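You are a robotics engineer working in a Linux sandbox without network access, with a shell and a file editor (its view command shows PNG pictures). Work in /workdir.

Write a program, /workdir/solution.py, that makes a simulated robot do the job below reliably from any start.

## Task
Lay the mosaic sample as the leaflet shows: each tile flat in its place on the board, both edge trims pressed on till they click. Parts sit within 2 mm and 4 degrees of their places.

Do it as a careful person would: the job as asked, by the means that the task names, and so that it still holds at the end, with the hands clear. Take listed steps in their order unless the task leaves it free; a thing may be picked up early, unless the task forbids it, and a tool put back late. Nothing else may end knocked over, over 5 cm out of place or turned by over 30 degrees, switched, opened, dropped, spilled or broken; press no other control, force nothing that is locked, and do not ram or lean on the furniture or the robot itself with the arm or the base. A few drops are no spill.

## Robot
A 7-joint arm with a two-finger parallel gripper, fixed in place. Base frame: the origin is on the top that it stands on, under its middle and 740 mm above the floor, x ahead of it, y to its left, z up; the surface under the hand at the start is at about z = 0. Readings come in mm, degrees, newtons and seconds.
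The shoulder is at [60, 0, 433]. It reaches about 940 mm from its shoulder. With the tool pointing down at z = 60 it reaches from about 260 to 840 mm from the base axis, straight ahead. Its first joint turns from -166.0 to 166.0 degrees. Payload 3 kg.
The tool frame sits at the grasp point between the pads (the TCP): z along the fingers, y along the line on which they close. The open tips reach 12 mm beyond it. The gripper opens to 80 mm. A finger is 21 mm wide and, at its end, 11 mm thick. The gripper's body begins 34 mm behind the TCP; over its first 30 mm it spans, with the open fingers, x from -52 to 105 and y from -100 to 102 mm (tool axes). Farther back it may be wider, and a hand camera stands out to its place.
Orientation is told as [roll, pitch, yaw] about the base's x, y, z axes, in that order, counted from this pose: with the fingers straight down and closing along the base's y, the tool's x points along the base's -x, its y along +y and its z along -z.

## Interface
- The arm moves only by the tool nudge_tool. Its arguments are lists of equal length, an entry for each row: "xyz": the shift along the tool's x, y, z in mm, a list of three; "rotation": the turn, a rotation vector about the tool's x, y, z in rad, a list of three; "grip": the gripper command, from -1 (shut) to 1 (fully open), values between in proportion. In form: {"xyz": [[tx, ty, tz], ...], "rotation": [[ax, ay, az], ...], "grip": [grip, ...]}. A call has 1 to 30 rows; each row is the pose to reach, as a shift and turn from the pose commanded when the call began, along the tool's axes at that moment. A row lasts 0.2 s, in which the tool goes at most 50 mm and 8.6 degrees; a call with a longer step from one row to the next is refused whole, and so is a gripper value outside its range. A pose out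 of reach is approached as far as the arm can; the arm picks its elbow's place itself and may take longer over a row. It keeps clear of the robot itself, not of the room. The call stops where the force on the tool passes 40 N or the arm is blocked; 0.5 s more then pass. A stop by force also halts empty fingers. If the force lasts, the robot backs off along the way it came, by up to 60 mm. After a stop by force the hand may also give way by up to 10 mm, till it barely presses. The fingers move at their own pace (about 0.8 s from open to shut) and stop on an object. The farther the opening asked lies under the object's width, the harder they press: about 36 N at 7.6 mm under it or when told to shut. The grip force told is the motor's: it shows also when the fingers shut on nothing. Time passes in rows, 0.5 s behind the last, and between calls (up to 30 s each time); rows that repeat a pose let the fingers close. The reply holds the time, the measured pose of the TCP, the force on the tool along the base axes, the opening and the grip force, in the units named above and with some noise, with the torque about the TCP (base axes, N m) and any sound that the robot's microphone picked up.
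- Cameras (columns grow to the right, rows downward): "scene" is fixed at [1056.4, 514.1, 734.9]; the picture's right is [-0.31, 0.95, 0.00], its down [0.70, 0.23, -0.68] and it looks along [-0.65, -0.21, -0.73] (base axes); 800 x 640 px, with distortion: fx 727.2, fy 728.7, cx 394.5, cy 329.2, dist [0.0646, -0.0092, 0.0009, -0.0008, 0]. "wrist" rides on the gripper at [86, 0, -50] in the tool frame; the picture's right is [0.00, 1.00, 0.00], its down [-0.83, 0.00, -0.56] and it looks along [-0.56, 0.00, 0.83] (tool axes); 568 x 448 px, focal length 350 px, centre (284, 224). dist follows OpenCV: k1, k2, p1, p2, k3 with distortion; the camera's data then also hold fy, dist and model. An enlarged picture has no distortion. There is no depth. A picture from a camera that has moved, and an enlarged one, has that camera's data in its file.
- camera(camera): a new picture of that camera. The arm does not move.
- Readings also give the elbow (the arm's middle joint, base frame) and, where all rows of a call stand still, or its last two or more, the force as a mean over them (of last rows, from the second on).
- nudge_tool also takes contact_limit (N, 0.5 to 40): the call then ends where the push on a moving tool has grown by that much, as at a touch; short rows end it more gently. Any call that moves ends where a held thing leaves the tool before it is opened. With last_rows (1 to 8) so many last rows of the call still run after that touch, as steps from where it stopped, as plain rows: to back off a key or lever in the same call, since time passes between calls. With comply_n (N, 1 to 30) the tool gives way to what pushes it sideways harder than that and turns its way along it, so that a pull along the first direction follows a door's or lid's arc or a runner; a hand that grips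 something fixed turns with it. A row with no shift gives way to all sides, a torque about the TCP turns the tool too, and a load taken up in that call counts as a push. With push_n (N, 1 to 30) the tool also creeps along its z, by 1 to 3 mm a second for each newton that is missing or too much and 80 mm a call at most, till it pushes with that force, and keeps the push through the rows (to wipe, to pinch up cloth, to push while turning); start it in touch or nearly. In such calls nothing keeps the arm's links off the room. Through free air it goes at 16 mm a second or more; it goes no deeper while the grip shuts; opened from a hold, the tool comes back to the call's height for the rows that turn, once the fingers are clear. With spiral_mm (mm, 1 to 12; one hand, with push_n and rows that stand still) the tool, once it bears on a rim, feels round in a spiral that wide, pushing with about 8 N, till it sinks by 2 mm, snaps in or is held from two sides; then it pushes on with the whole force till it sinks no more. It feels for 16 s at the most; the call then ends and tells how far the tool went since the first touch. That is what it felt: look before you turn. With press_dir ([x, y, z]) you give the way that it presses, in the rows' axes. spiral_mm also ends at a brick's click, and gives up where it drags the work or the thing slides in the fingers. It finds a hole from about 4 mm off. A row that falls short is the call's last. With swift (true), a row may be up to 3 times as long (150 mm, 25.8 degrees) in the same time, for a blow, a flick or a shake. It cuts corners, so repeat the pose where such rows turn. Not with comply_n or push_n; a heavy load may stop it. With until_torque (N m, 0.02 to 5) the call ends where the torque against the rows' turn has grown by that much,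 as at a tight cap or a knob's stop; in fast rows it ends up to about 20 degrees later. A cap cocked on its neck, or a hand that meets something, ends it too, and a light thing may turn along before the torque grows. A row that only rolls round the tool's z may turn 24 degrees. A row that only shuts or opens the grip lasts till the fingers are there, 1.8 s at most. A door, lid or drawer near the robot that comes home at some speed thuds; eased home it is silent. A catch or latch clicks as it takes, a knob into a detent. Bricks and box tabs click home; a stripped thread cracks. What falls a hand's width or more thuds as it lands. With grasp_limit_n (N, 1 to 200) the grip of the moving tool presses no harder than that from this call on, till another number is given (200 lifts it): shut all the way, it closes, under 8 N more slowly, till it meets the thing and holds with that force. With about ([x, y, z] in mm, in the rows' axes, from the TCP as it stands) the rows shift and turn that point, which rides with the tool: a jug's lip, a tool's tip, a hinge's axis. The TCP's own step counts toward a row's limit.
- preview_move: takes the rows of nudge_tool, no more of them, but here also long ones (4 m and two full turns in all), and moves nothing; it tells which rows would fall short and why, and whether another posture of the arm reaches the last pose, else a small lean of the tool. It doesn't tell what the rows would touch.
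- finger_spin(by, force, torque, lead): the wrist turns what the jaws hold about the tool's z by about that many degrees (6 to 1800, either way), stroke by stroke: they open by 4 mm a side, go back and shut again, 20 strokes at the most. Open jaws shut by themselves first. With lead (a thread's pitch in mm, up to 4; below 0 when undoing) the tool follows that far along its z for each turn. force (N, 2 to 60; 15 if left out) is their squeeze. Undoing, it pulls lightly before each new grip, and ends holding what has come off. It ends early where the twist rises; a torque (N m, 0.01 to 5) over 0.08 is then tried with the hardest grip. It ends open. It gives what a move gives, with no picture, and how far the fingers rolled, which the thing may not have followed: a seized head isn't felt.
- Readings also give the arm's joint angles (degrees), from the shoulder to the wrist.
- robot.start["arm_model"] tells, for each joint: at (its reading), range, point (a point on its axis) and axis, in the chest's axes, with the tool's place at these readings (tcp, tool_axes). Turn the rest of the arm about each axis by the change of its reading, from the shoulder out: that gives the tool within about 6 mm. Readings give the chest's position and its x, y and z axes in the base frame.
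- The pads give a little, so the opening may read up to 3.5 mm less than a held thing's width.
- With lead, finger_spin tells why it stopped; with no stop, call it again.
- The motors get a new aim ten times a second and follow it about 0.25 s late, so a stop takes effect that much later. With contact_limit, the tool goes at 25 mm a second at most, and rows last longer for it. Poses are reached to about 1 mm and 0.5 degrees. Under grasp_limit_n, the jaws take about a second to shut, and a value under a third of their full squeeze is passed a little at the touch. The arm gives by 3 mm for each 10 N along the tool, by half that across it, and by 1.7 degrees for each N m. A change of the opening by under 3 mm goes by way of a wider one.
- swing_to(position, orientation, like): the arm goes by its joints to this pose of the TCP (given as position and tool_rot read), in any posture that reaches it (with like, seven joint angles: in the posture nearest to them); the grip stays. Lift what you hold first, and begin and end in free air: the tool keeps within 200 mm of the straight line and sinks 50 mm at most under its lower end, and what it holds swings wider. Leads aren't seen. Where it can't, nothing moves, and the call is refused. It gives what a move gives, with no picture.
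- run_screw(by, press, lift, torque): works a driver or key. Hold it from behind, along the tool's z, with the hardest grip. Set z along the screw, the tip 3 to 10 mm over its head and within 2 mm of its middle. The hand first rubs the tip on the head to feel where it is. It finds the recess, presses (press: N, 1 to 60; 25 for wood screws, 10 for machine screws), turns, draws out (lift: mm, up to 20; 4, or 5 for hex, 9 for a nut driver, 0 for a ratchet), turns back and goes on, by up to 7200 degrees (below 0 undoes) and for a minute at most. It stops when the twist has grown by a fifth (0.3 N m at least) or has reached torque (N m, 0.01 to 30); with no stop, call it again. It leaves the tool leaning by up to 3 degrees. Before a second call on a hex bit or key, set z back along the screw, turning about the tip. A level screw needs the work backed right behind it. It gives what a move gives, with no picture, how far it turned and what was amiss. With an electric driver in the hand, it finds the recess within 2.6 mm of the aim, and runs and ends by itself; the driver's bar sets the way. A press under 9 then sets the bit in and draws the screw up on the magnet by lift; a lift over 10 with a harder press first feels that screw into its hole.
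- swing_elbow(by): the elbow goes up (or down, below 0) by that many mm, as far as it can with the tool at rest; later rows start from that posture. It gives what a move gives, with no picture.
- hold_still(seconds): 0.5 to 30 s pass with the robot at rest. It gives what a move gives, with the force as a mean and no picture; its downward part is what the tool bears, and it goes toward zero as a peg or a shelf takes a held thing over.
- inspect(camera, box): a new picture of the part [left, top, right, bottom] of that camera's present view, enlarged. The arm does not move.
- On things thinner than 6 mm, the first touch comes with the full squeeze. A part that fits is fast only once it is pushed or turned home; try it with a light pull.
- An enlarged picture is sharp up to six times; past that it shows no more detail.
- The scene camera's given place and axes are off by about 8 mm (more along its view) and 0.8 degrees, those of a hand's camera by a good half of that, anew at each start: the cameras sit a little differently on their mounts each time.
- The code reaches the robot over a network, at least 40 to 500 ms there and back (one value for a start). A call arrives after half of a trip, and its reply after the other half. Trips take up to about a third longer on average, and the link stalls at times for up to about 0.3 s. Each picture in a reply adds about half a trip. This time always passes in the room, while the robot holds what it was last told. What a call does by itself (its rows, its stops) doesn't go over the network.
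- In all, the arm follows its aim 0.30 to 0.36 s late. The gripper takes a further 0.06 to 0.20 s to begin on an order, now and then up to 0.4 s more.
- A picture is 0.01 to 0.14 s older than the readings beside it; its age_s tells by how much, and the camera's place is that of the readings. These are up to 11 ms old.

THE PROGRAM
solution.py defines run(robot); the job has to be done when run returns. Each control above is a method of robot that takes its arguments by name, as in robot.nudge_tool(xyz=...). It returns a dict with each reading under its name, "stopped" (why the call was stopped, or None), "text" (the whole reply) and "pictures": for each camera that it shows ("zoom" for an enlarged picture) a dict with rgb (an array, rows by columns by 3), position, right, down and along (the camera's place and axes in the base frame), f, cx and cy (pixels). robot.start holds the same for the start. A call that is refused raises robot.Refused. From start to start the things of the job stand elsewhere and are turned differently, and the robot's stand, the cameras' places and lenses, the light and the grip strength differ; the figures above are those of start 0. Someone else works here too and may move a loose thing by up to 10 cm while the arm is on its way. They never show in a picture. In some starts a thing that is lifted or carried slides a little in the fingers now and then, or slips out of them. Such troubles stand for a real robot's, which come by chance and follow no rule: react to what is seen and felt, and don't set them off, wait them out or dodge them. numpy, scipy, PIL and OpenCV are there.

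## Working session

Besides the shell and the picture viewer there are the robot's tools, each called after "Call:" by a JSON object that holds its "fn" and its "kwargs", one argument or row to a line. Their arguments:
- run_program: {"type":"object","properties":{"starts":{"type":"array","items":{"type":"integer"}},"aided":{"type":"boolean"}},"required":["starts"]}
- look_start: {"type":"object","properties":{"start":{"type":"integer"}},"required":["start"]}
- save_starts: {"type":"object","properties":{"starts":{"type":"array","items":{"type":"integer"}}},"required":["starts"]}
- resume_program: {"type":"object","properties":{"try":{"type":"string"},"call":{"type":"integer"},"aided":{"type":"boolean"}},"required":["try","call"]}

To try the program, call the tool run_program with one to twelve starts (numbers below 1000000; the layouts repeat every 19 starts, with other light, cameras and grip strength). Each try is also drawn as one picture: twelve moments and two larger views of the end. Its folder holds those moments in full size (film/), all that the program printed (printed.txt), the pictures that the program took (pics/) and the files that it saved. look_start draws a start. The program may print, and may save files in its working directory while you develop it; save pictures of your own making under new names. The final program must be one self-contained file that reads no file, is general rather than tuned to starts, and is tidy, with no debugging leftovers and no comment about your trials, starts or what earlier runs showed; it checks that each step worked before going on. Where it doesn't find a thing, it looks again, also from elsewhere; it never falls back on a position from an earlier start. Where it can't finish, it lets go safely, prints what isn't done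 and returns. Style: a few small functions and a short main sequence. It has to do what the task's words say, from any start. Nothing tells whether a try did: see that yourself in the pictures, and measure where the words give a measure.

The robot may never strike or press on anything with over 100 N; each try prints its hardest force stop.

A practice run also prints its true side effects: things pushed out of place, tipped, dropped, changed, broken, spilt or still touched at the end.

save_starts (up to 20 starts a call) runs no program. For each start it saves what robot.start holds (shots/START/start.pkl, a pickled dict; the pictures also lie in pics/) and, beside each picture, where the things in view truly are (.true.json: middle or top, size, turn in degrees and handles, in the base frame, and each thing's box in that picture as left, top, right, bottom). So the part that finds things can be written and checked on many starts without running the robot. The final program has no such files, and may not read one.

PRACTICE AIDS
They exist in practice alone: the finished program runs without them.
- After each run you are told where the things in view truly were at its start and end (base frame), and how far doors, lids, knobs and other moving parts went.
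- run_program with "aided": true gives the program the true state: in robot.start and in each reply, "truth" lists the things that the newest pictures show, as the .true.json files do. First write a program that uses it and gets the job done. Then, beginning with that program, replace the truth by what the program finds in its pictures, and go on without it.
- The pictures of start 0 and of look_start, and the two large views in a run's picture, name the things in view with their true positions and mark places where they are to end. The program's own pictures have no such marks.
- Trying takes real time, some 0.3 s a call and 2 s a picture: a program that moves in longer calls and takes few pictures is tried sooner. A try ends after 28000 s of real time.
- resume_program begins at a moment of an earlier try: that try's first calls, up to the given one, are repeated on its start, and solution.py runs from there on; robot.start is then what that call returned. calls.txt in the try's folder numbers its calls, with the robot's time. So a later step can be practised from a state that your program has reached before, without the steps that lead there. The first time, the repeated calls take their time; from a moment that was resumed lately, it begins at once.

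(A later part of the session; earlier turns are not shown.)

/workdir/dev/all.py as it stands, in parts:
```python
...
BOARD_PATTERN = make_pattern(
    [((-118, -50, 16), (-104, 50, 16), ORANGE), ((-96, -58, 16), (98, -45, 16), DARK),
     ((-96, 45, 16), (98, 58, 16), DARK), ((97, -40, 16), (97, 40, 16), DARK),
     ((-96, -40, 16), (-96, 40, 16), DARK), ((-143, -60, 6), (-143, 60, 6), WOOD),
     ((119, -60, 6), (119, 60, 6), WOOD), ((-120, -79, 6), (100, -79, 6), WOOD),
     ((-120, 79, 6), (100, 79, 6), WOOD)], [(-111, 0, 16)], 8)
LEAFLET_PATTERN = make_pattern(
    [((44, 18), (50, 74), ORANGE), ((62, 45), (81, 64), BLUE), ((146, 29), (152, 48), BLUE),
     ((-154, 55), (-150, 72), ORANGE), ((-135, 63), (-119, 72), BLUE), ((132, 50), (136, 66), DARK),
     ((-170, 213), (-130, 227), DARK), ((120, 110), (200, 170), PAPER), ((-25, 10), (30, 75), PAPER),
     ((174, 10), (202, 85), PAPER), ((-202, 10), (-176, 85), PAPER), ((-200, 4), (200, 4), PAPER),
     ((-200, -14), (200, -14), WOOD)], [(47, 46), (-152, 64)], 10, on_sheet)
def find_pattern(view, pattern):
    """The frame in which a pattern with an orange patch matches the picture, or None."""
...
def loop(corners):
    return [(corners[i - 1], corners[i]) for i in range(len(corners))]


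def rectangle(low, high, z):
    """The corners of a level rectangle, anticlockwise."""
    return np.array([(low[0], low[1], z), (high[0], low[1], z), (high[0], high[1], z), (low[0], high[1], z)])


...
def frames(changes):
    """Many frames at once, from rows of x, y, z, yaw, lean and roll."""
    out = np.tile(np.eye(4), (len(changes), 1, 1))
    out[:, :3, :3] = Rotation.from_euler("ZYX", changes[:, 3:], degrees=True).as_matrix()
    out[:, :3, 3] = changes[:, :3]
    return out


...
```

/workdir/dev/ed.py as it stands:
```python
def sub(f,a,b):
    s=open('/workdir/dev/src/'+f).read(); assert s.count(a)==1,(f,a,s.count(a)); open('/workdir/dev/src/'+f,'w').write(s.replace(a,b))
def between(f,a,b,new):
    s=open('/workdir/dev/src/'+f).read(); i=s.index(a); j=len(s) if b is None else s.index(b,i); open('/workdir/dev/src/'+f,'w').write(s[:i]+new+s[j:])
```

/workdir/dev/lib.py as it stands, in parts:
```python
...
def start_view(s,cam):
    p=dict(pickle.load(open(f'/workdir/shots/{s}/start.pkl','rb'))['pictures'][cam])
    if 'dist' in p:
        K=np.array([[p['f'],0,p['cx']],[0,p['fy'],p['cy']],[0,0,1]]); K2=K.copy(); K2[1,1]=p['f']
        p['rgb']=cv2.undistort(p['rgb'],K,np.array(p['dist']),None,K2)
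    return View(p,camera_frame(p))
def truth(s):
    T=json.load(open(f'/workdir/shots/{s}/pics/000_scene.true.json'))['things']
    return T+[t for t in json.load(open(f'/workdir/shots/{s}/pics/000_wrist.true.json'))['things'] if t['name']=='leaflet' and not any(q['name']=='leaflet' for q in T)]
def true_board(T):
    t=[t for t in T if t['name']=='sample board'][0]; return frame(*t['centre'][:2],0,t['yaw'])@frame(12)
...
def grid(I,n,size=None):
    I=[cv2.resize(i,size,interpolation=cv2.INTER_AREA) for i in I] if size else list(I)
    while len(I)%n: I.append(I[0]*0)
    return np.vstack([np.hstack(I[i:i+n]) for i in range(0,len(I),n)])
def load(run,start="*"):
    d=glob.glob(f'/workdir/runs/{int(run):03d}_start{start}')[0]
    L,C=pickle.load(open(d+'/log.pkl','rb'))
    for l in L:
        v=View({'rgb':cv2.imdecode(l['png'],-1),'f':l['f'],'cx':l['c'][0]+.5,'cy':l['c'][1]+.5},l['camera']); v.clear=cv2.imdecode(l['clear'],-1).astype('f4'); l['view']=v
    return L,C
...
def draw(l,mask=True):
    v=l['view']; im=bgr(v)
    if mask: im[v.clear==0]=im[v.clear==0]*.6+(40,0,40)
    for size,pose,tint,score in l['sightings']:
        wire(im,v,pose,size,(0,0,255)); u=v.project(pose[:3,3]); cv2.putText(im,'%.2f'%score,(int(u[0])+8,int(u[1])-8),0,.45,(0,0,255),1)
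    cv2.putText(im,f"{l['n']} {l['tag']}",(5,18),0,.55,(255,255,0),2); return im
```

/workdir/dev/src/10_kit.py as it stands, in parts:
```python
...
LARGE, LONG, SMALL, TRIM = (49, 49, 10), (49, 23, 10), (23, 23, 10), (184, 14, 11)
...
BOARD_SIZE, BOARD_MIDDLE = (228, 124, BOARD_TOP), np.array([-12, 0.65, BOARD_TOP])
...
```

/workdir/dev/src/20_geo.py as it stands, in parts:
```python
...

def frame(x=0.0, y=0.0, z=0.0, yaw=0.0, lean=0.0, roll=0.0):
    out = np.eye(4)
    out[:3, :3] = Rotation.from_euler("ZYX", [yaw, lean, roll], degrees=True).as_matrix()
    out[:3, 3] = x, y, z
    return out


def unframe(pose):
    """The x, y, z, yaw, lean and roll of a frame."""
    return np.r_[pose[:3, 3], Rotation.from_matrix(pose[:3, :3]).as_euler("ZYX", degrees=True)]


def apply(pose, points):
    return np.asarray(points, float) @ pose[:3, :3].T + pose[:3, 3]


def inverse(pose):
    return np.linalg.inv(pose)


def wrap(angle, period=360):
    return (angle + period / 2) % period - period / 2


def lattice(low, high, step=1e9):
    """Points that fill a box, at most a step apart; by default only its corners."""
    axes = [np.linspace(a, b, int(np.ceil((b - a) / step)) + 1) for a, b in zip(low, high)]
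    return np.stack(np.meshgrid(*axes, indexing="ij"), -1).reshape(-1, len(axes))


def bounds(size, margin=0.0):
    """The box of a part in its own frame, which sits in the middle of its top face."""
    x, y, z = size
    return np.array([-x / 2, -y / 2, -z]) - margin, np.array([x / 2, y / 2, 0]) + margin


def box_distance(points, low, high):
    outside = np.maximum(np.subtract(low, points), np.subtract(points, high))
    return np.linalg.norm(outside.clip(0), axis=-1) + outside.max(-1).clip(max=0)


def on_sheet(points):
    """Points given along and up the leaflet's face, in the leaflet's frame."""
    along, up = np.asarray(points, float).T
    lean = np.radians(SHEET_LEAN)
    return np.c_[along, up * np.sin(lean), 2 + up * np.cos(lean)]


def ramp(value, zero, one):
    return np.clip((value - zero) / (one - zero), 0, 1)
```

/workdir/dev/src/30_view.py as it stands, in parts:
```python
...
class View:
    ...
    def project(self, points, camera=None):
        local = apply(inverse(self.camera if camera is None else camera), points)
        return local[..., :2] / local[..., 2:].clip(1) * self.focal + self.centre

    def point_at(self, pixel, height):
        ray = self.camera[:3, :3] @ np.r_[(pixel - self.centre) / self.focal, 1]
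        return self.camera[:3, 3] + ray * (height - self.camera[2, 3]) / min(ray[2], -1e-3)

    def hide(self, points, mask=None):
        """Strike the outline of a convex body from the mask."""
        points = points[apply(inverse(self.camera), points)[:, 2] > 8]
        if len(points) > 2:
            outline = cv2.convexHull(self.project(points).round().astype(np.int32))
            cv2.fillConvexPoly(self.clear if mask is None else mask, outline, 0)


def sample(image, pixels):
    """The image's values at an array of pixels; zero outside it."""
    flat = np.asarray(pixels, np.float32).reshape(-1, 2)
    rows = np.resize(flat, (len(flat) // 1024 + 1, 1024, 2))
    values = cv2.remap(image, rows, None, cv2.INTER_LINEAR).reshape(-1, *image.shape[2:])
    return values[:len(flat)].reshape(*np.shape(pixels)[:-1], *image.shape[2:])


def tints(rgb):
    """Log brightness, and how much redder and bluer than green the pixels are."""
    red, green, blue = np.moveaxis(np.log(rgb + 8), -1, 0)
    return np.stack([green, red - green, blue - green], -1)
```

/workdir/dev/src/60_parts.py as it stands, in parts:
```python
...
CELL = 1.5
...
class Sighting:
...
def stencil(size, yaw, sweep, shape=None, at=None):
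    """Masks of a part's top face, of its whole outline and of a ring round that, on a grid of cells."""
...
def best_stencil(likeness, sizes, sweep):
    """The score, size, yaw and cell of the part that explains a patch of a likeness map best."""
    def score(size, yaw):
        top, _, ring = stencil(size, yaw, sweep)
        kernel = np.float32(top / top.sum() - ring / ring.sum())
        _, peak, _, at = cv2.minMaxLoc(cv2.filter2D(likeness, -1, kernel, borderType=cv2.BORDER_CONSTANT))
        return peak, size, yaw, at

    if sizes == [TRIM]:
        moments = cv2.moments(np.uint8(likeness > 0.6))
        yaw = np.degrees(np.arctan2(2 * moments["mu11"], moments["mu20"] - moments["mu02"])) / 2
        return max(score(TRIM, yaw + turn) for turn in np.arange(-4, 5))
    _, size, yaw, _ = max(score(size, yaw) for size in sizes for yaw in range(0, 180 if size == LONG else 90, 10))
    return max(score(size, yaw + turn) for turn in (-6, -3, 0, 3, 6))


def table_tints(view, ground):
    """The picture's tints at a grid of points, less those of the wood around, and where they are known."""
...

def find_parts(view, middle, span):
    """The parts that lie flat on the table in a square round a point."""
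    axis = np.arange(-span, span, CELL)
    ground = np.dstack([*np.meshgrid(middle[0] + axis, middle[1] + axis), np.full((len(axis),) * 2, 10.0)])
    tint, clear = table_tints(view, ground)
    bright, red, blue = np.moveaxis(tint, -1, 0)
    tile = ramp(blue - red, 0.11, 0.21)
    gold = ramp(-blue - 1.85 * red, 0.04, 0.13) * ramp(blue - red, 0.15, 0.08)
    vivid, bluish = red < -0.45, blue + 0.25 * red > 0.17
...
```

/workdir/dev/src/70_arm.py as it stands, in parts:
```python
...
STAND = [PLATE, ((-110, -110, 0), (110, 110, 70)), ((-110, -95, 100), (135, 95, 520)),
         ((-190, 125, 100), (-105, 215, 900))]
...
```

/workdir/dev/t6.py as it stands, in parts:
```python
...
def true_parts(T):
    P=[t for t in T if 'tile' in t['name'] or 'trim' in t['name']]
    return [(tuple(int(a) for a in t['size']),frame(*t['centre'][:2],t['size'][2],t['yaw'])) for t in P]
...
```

```bash
cd /workdir/dev; cat > src/55_outline.py <<'E'


# ---------------------------------------------------------------- searching for a part's outline

def edge_field(view, blur):
    """The sharp edges of a view as vectors at twice the angle of their normal, with its mask behind them."""
    shade = cv2.GaussianBlur(np.sqrt(view.rgb + 20), (0, 0), 0.8)
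    dx, dy = (cv2.Sobel(shade, -1, *order, scale=1 / 8) for order in ((1, 0), (0, 1)))
    doubled = np.dstack([(dx * dx - dy * dy).sum(2), 2 * (dx * dy).sum(2)])
    slope = np.sqrt(np.linalg.norm(doubled, axis=2)) + 1e-4
    weight = ramp(slope - cv2.medianBlur(np.uint8(np.clip(200 * slope, 0, 255)), 11) / 200, 0.02, 0.2)
    field = cv2.GaussianBlur(np.float32(doubled * (weight / slope ** 2)[..., None]), (0, 0), blur)
    return np.dstack([field * view.clear[..., None], view.clear])


def outline_scores(view, field, size, poses):
    """For each of many poses, how well a part's visible edges lie on those of the picture."""
    low, high = bounds(size, -0.3)
    edges = np.array([loop(rectangle(low, high, z)) for z in (high[2], low[2])]).reshape(8, 2, 3)
    local = inverse(view.camera) @ poses
    ends = np.einsum("nij,ekj->neki", local[:, :3, :3], edges) + local[:, None, None, :3, 3]
    ends = np.float32(ends[..., :2] / ends[..., 2:].clip(1) * view.focal + view.centre)
    along = ends[:, :, 1] - ends[:, :, 0]
    steps = np.linspace(0.06, 0.94, 10, dtype=np.float32)[:, None]
    cosine, sine, clear = np.moveaxis(sample(field, ends[:, :, :1] + along[:, :, None] * steps).mean(2), -1, 0)
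    angle = 2 * np.arctan2(along[..., 0], -along[..., 1])
    fit = cosine * np.cos(angle) + sine * np.sin(angle) + 0.25 * (1 - clear)
    eye = -np.einsum("nji,nj->ni", local[:, :3, :3], local[:, :3, 3])
    facing = np.cross(edges[:4, 1] - edges[:4, 0], eye[:, None] - edges[:4, 0])[..., 2] < 0
    return np.where(facing, (fit[:, :4] + fit[:, 4:]) / 2, fit[:, :4]).mean(1)


def search_pose(looks, size, pose, spread, count):
    """Try ever smaller random changes to a pose on (view, field) pairs. Returns the best, and its score."""
    chance, best = np.random.default_rng(0), pose[None]
    for narrowing in (1, 0.35, 0.15, 0.07, 0.03):
        changes = chance.uniform(-narrowing, narrowing, (count, 6)) * spread
        poses = np.r_[best, best[chance.integers(len(best), size=count)] @ frames(changes)]
        scores = np.mean([outline_scores(view, field, size, poses) for view, field in looks], 0)
        best = poses[np.argsort(-scores)[:1 + int(narrowing * count / 100)]]
    return best[0], scores.max()
E
python3 - <<'E'
from ed import *
between('20_geo.py','def frame(','def unframe','''def frames(rows):
    """Many frames at once, from rows of x, y, z, yaw, lean and roll."""
    out = np.tile(np.eye(4), (len(rows), 1, 1))
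    out[:, :3, :3] = Rotation.from_euler("ZYX", rows[:, 3:], degrees=True).as_matrix()
    out[:, :3, 3] = rows[:, :3]
    return out


def frame(x=0.0, y=0.0, z=0.0, yaw=0.0, lean=0.0, roll=0.0):
    return frames(np.array([[x, y, z, yaw, lean, roll]]))[0]


''')
between('30_view.py','def sample(','def tints','''def sample(image, pixels):
    """The image's values at an array of pixels; zero outside it."""
    flat = np.asarray(pixels, np.float32).reshape(-1, 2)
    rows = np.r_[flat, np.zeros((-len(flat) % 1024, 2), np.float32)].reshape(-1, 1024, 2)
    values = cv2.remap(image, rows, None, cv2.INTER_LINEAR).reshape(-1, *image.shape[2:])
    return values[:len(flat)].reshape(*np.shape(pixels)[:-1], *image.shape[2:])


''')
between('60_parts.py','''    if sizes == [TRIM]:
        moments''','''    _, size, yaw, _ = max(''','')
between('60_parts.py','def find_parts(',None,'''def ground_grid(middle, span, height):
    axis = np.arange(-span, span, CELL)
    return np.dstack([*np.meshgrid(middle[0] + axis, middle[1] + axis), np.full((len(axis),) * 2, height)])


def find_tiles(view, middle, span):
    """The tiles that lie flat on the table in a square round a point; they are all bluer than its wood."""
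    ground = ground_grid(middle, span, 10.0)
    tint, clear = table_tints(view, ground)
    bright, red, blue = np.moveaxis(tint, -1, 0)
    likeness = ramp(blue - red, 0.11, 0.21)
    vivid, bluish = red < -0.45, blue + 0.25 * red > 0.17
    shades = [vivid & bluish, vivid & ~bluish, ~vivid & (bright > -0.4), ~vivid & (bright <= -0.4)]
    solid = cv2.morphologyEx(np.uint8(likeness * clear > 0.5), cv2.MORPH_OPEN, np.ones((3, 3), np.uint8))
    count, blobs, stats, middles = cv2.connectedComponentsWithStats(solid)
    least, found = 210 / CELL ** 2, []
    for blob in range(1, count):
        left, top, width, height, area = stats[blob]
        if not least < area < 9000 / CELL ** 2 or max(width, height) * CELL > 150:
            continue
        crop = np.s_[max(top - 10, 0):top + height + 10, max(left - 10, 0):left + width + 10]
        eye = view.camera[:3, 3] - ground[int(middles[blob][1]), int(middles[blob][0])]
        sweep = eye[:2] / (eye[2] + 10)
        mine = blobs[crop] == blob
        rest = np.float32(np.where(clear[crop], likeness[crop], 0.45))
        while (rest * mine).sum() > least:
            patch = rest * (mine | (blobs[crop] == 0))
            best = best_stencil(patch, TILES, sweep)
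            for shade in shades if best[0] < 0.75 else ():
                if least < (patch * shade[crop]).sum() < 0.85 * patch.sum():
                    best = max(best, best_stencil(patch * shade[crop], TILES, sweep))
            score, size, yaw, at = best
            face, whole, ring = (mask > 0 for mask in stencil(size, yaw, sweep, rest.shape, at))
            if score < 0.6 or clear[crop][face].mean() < 0.6 or clear[crop][ring].mean() < 0.4:
                break
            rest[whole] = 0
            colour = np.median(tint[crop][face & clear[crop]], 0)
            pose = frame(*ground[crop][at[1], at[0]], yaw)
            found.append(Sighting(size, pose, colour, score, clear[crop][ring].mean() > 0.85))
    return found


def find_trims(view, middle, span):
    """The trims on the table, from their straight edges: their brass often mirrors the wood's own colour."""
    field, guesses = edge_field(view, 1.0), []
    segments = cv2.createLineSegmentDetector().detect(np.uint8(view.rgb[..., 2]))[0]
    for segment, height in itertools.product([] if segments is None else segments.reshape(-1, 2, 2), (0, TRIM[2])):
        start, end = (view.point_at(pixel, height)[:2] for pixel in segment)
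        spare = TRIM[0] - np.linalg.norm(end - start)
        if (-15 < spare < 140 and abs(start - middle[:2]).max() < span and np.ptp(segment, axis=0).max() > 15
                and sample(view.clear, np.linspace(*segment, 9)).mean() > 0.7):
            edge = frame(*(start + end) / 2, TRIM[2], np.degrees(np.arctan2(*(end - start)[::-1])))
            poses = edge @ frames(np.array([(x, y, 0, 0, 0, 0) for y in (-7, 7)
                                            for x in np.arange(-spare / 2 - 10, spare / 2 + 10, 1.5)]))
            scores = outline_scores(view, field, TRIM, poses)
            guesses.append((scores.max(), poses[scores.argmax()]))
    found, blue = [], tints(view.rgb)[..., 2]
    for _, guess in sorted(guesses, key=lambda guess: -guess[0])[:14]:
        pose, score = search_pose([(view, field)], TRIM, guess, (4, 3, 0, 2, 0, 0), 200)
        face, ring = (view.project(apply(pose, lattice((-88, -y, 0), (88, y, 0), max(2 * y, 8)))) for y in (4, 32))
        yellower = np.median(sample(blue, ring)) - np.median(sample(blue, face))
        score += 0.18 + 0.7 * np.clip(yellower, -0.3, 0.3)
        found.append(Sighting(TRIM, pose, np.zeros(3), score, sample(view.clear, face).mean() > 0.9))
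    found.sort(key=lambda seen: -seen.score)
    return [seen for rank, seen in enumerate(found) if not any(
        box_distance(apply(inverse(other.pose) @ seen.pose, lattice((-92, 0, 0), (92, 0, 0), 8)), *bounds(TRIM)).min() < 5
        for other in found[:rank])]
''')
sub('10_kit.py','NAMES =','TILES = [LARGE, LONG, SMALL]\nNAMES =')
E
cat > t8.py <<'E'
from lib import *
from t6 import true_parts
import time,sys
def scene(s):
    v=start_view(s,'scene'); T=truth(s); B=find_pattern(v,BOARD_PATTERN); Lf=find_pattern(v,LEAFLET_PATTERN)
    v.hide(apply(B@frame(*BOARD_MIDDLE),lattice(*bounds(BOARD_SIZE,4))))
    v.hide(apply(Lf,np.r_[on_sheet([(-215,-6),(215,-6),(-215,300),(215,300)]),[(-215,195,0),(215,195,0)]]))
    [v.hide(lattice(*b,50)) for b in STAND]
    return v,T,B
if __name__=='__main__':
 if sys.argv[1]=='scene':
  for s in range(19):
    v,T,B=scene(s)
    t=time.time(); F=find_trims(v,B[:3,3],540); t=time.time()-t
    D=B@inverse(true_board(T)); P=[D@p for z,p in true_parts(T) if z==TRIM]
    print(s,'%.1fs'%t,len(P),[('%.2f'%f.score+' *'[not f.whole],int(min(np.linalg.norm(f.pose[:2,3]-q[:2,3]) for q in P))) for f in F[:4]])
 else:
  for s in (3,1,2,7):
    L,C=load(13,s)
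    for l in L:
        if l['tag'].endswith('sight') and l['part']>=10 or l['tag'].endswith('survey') and l['cam']=='wrist':
            v=l['view']; t=time.time(); F=find_trims(v,l['hand'][:3,3],400); t=time.time()-t
            P=[p for z,p in true_parts(l['truth']) if z==TRIM]
            def err(p):
                if not P: return '-'
                q=min(P,key=lambda q:np.linalg.norm(p[:2,3]-q[:2,3])); e=unframe(inverse(q)@p); return '%.1f %.1f %.1f'%(e[0],e[1],wrap(e[3],180))
            print(s,l['n'],l['tag'][-6:],'%.1fs'%t,[('%.2f'%f.score+' *'[not f.whole],err(f.pose)) for f in F[:3]])
E
python3 t8.py wrist; python3 t8.py scene
```

```text
3 332 sight 0.7s [('1.16 ', '-0.3 0.9 0.3'), ('1.12 ', '-0.3 0.7 -0.2'), ('0.59*', '151.2 16.3 -0.5')]
3 337 sight 0.7s [('1.16 ', '0.3 0.9 -0.6'), ('1.06 ', '0.5 0.7 0.2'), ('0.60*', '119.4 -74.2 -8.4')]
3 380 sight 0.6s [('1.14 ', '0.4 1.0 0.1'), ('0.60*', '113.3 -110.8 -11.9'), ('0.59*', '119.7 -74.3 -9.2')]
1 317 sight 0.6s [('1.14 ', '0.8 0.1 -0.1'), ('0.56*', '-61.2 46.5 -8.7'), ('0.55*', '-298.1 -66.0 74.2')]
1 361 sight 0.6s [('0.84 ', '-0.4 -0.3 -0.5'), ('0.51*', '-388.8 -79.3 7.6'), ('0.48 ', '177.6 41.5 -81.3')]
1 365 sight 0.6s [('1.01 ', '-1.2 -0.0 -0.4'), ('0.27*', '173.2 1.9 77.1'), ('0.21 ', '81.3 -98.0 73.4')]
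1 369 sight 0.8s [('1.05 ', '-0.6 0.4 -0.3'), ('0.54*', '-195.5 63.5 -6.1'), ('0.47*', '266.5 -186.8 70.5')]
2 37 survey 0.9s [('0.94 ', '0.1 1.4 0.6'), ('0.61*', '21.8 103.6 -6.1'), ('0.56*', '40.7 -138.3 -81.7')]
2 115 survey 0.6s [('0.86*', '1.7 1.2 0.1'), ('0.53*', '179.3 139.3 -42.8')]
2 346 sight 0.6s [('0.95 ', '-0.8 -0.0 0.3'), ('0.63*', '258.0 -183.5 -78.7'), ('0.59*', '-154.2 -107.8 15.2')]
2 384 sight 0.3s [('0.99 ', '-0.3 -0.5 0.7'), ('0.55 ', '-0.6 12.5 0.8')]
2 393 sight 0.5s [('0.88 ', '0.3 0.0 1.1'), ('0.52 ', '8.0 -38.8 -0.9'), ('0.51*', '99.9 -151.0 -65.4')]
2 403 sight 0.4s [('1.00 ', '-0.5 -0.6 0.7'), ('0.62*', '45.3 -209.3 -58.0'), ('0.49*', '-19.1 -39.5 86.7')]
2 412 sight 0.4s [('0.87 ', '0.2 0.1 0.9')]
2 422 sight 0.8s [('1.00 ', '-0.2 -0.5 0.8'), ('0.61*', '29.7 -206.8 -57.2'), ('0.60*', '57.1 -44.0 87.1')]
2 431 sight 0.5s [('0.80 ', '0.2 0.1 0.9'), ('0.52*', '271.5 -79.9 -8.2'), ('0.48*', '175.2 -41.1 -3.5')]
2 441 sight 0.6s [('1.01 ', '-0.2 -0.6 0.7'), ('0.74*', '19.4 -30.1 -0.8'), ('0.49*', '-54.9 -58.5 -3.2')]
2 445 sight 0.3s [('1.06 ', '-0.1 -0.7 0.3')]
2 448 sight 0.3s [('0.87 ', '-0.7 -0.6 0.6')]
7 326 sight 0.6s [('1.12 ', '-0.4 0.5 0.7'), ('0.99*', '-1.6 1.7 0.9'), ('0.66*', '-45.1 25.5 1.1')]
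7 330 sight 0.5s [('1.12 ', '-0.0 0.4 0.6'), ('0.67*', '-420.7 -69.2 30.2')]
7 378 sight 0.7s [('1.13 ', '-0.9 0.1 0.6'), ('0.66 ', '46.5 -57.6 -6.3')]
0 1.5s 2 [('0.95 ', 3), ('0.83 ', 4), ('0.60*', 226), ('0.57 ', 314)]
1 0.9s 2 [('1.08 ', 1), ('0.86 ', 1), ('0.58 ', 523), ('0.48*', 528)]
2 2.1s 2 [('0.81 ', 356), ('0.74 ', 5), ('0.60 ', 355), ('0.59 ', 547)]
3 1.6s 2 [('1.05 ', 1), ('1.05 ', 0), ('0.59*', 404), ('0.56*', 178)]
4 1.1s 2 [('0.88 ', 1), ('0.80*', 430), ('0.76 ', 0), ('0.75 ', 494)]
5 1.7s 2 [('1.07 ', 9), ('1.04 ', 4), ('0.60*', 508), ('0.59*', 627)]
6 2.1s 2 [('1.06 ', 3), ('0.68*', 708), ('0.62 ', 412), ('0.57*', 375)]
7 1.9s 2 [('0.97 ', 2), ('0.97 ', 4), ('0.67 ', 438), ('0.64 ', 468)]
8 2.3s 2 [('0.92 ', 2), ('0.88 ', 2), ('0.61*', 598), ('0.56 ', 379)]
9 1.9s 2 [('1.00 ', 1), ('0.97 ', 1), ('0.60*', 564), ('0.58*', 116)]
10 1.8s 2 [('0.82 ', 3), ('0.72 ', 2), ('0.64*', 229), ('0.59 ', 395)]
11 1.4s 2 [('1.04 ', 0), ('1.02 ', 0), ('0.58*', 188), ('0.57*', 548)]
12 1.5s 2 [('0.90 ', 5), ('0.86 ', 0), ('0.64 ', 647), ('0.62 ', 507)]
13 1.9s 2 [('0.91 ', 3), ('0.89 ', 4), ('0.71 ', 566), ('0.62 ', 549)]
14 1.9s 2 [('1.05 ', 1), ('0.90 ', 3), ('0.62*', 517), ('0.60*', 496)]
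15 1.3s 2 [('1.10 ', 1), ('1.08 ', 1), ('0.95 ', 184), ('0.70 ', 202)]
16 1.9s 2 [('1.08 ', 4), ('0.99 ', 0), ('0.77 ', 471), ('0.64 ', 593)]
17 1.6s 2 [('1.05 ', 3), ('1.04 ', 2), ('0.74*', 443), ('0.67 ', 498)]
18 1.8s 2 [('1.01 ', 1), ('0.98 ', 2), ('0.56 ', 494), ('0.55 ', 325)]
```

```bash
cd /workdir/dev; cat > t7.py <<'E'
from t8 import *
I=[]
for s in (15,2,4,16):
    v,T,B=scene(s); F=find_trims(v,B[:3,3],540)
    I.append(draw(dict(view=v,n=s,tag='',sightings=[(f.size,f.pose,f.tint,f.score) for f in F if f.score>0.72])))
cv2.imwrite('../v/a.png',grid(I,2))
E
python3 t7.py
```

```text
(no output)
```

View /workdir/v/a.png

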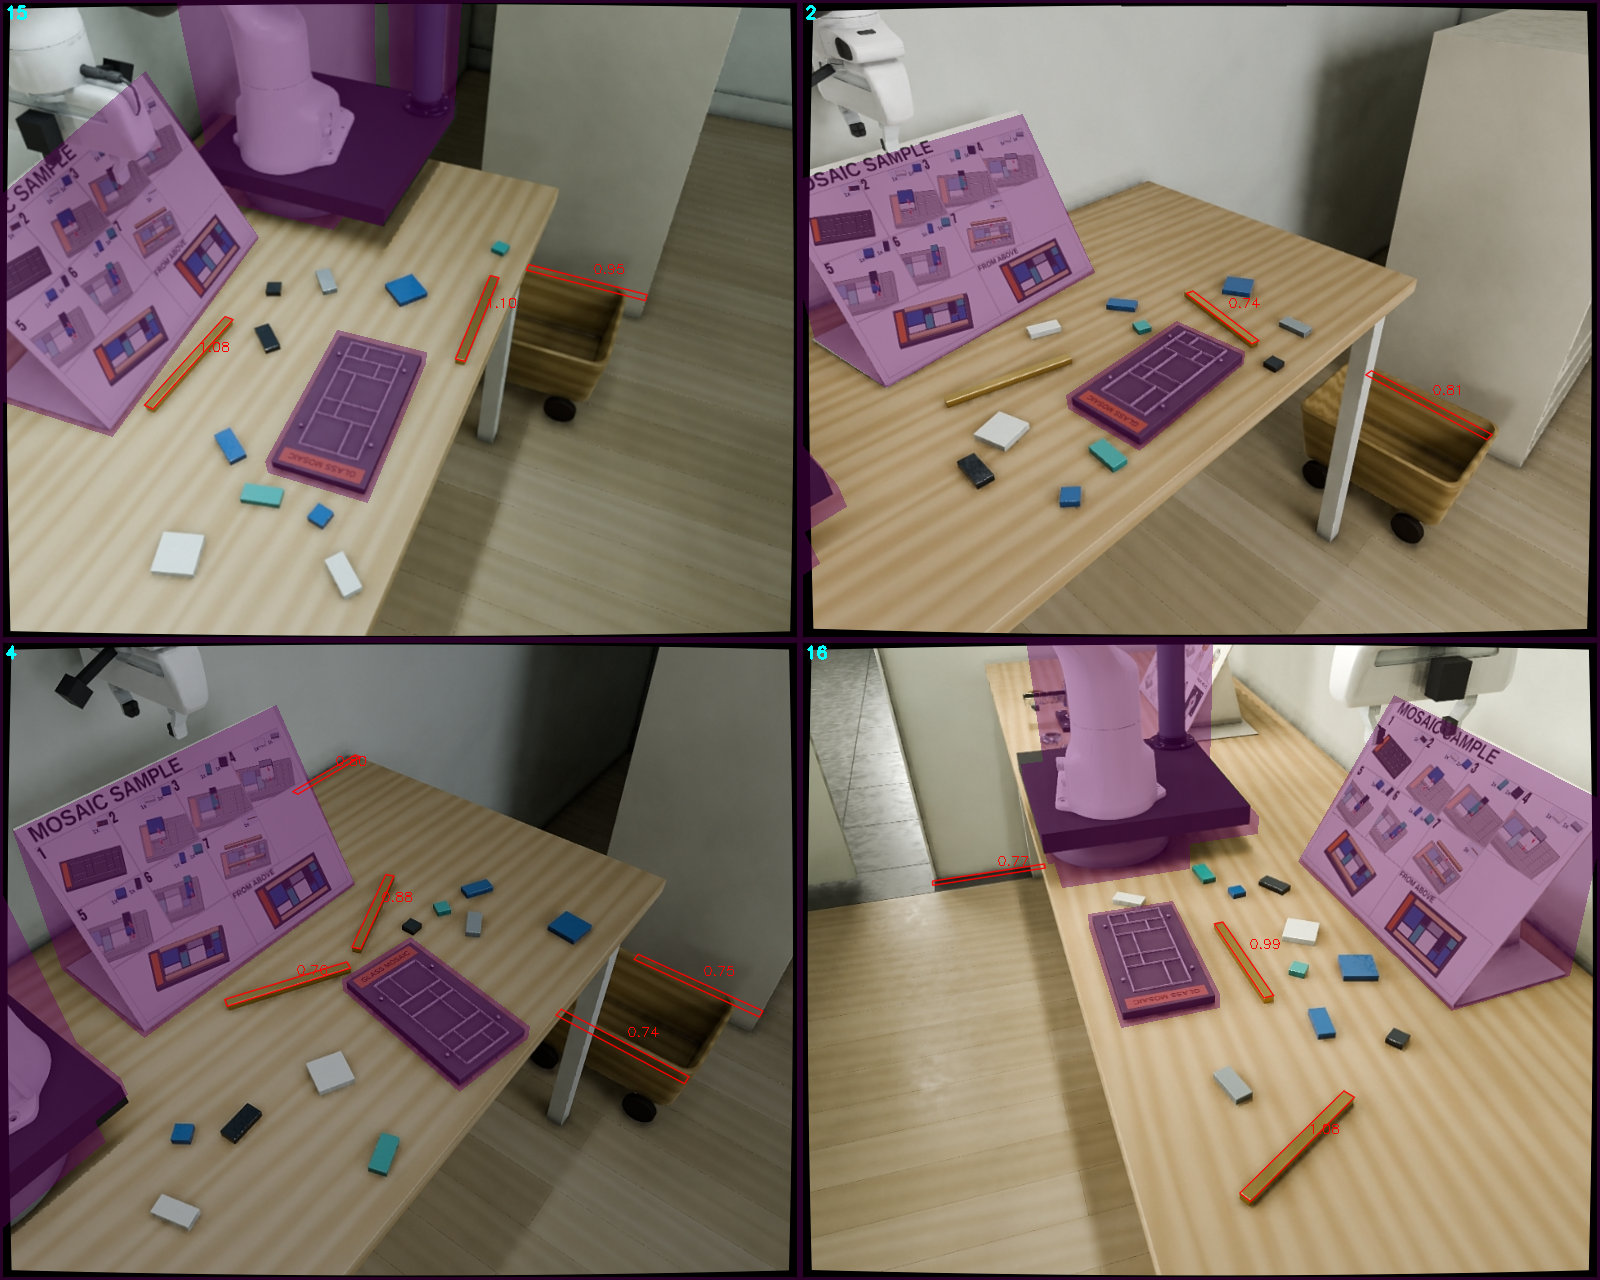

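```bash
cd /workdir/dev; cat > t7.py <<'E'
from t8 import *
I=[]
for s in range(19):
    v=start_view(s,'scene'); im=bgr(v)
    for r,col in ((380,(0,0,255)),(640,(255,0,0))):
      for z in (0,-740):
        a=np.radians(np.arange(-110,111,2)); P=np.c_[60+r*np.cos(a),r*np.sin(a),a*0+z]
        ok=apply(inverse(v.camera),P)[:,2]>100
        for p in v.project(P[ok]).astype(int)[::1 if z==0 else 2]: cv2.circle(im,tuple(map(int,p.clip(-999,9999))),3 if z==0 else 2,col if z==0 else (0,255,255) if r==380 else (255,255,0),-1)
    cv2.putText(im,str(s),(10,50),0,1.6,(0,255,0),3); I.append(im)
cv2.imwrite('../v/a.png',grid(I,5,(400,320)))
E
python3 t7.py
```

```text
(no output)
```

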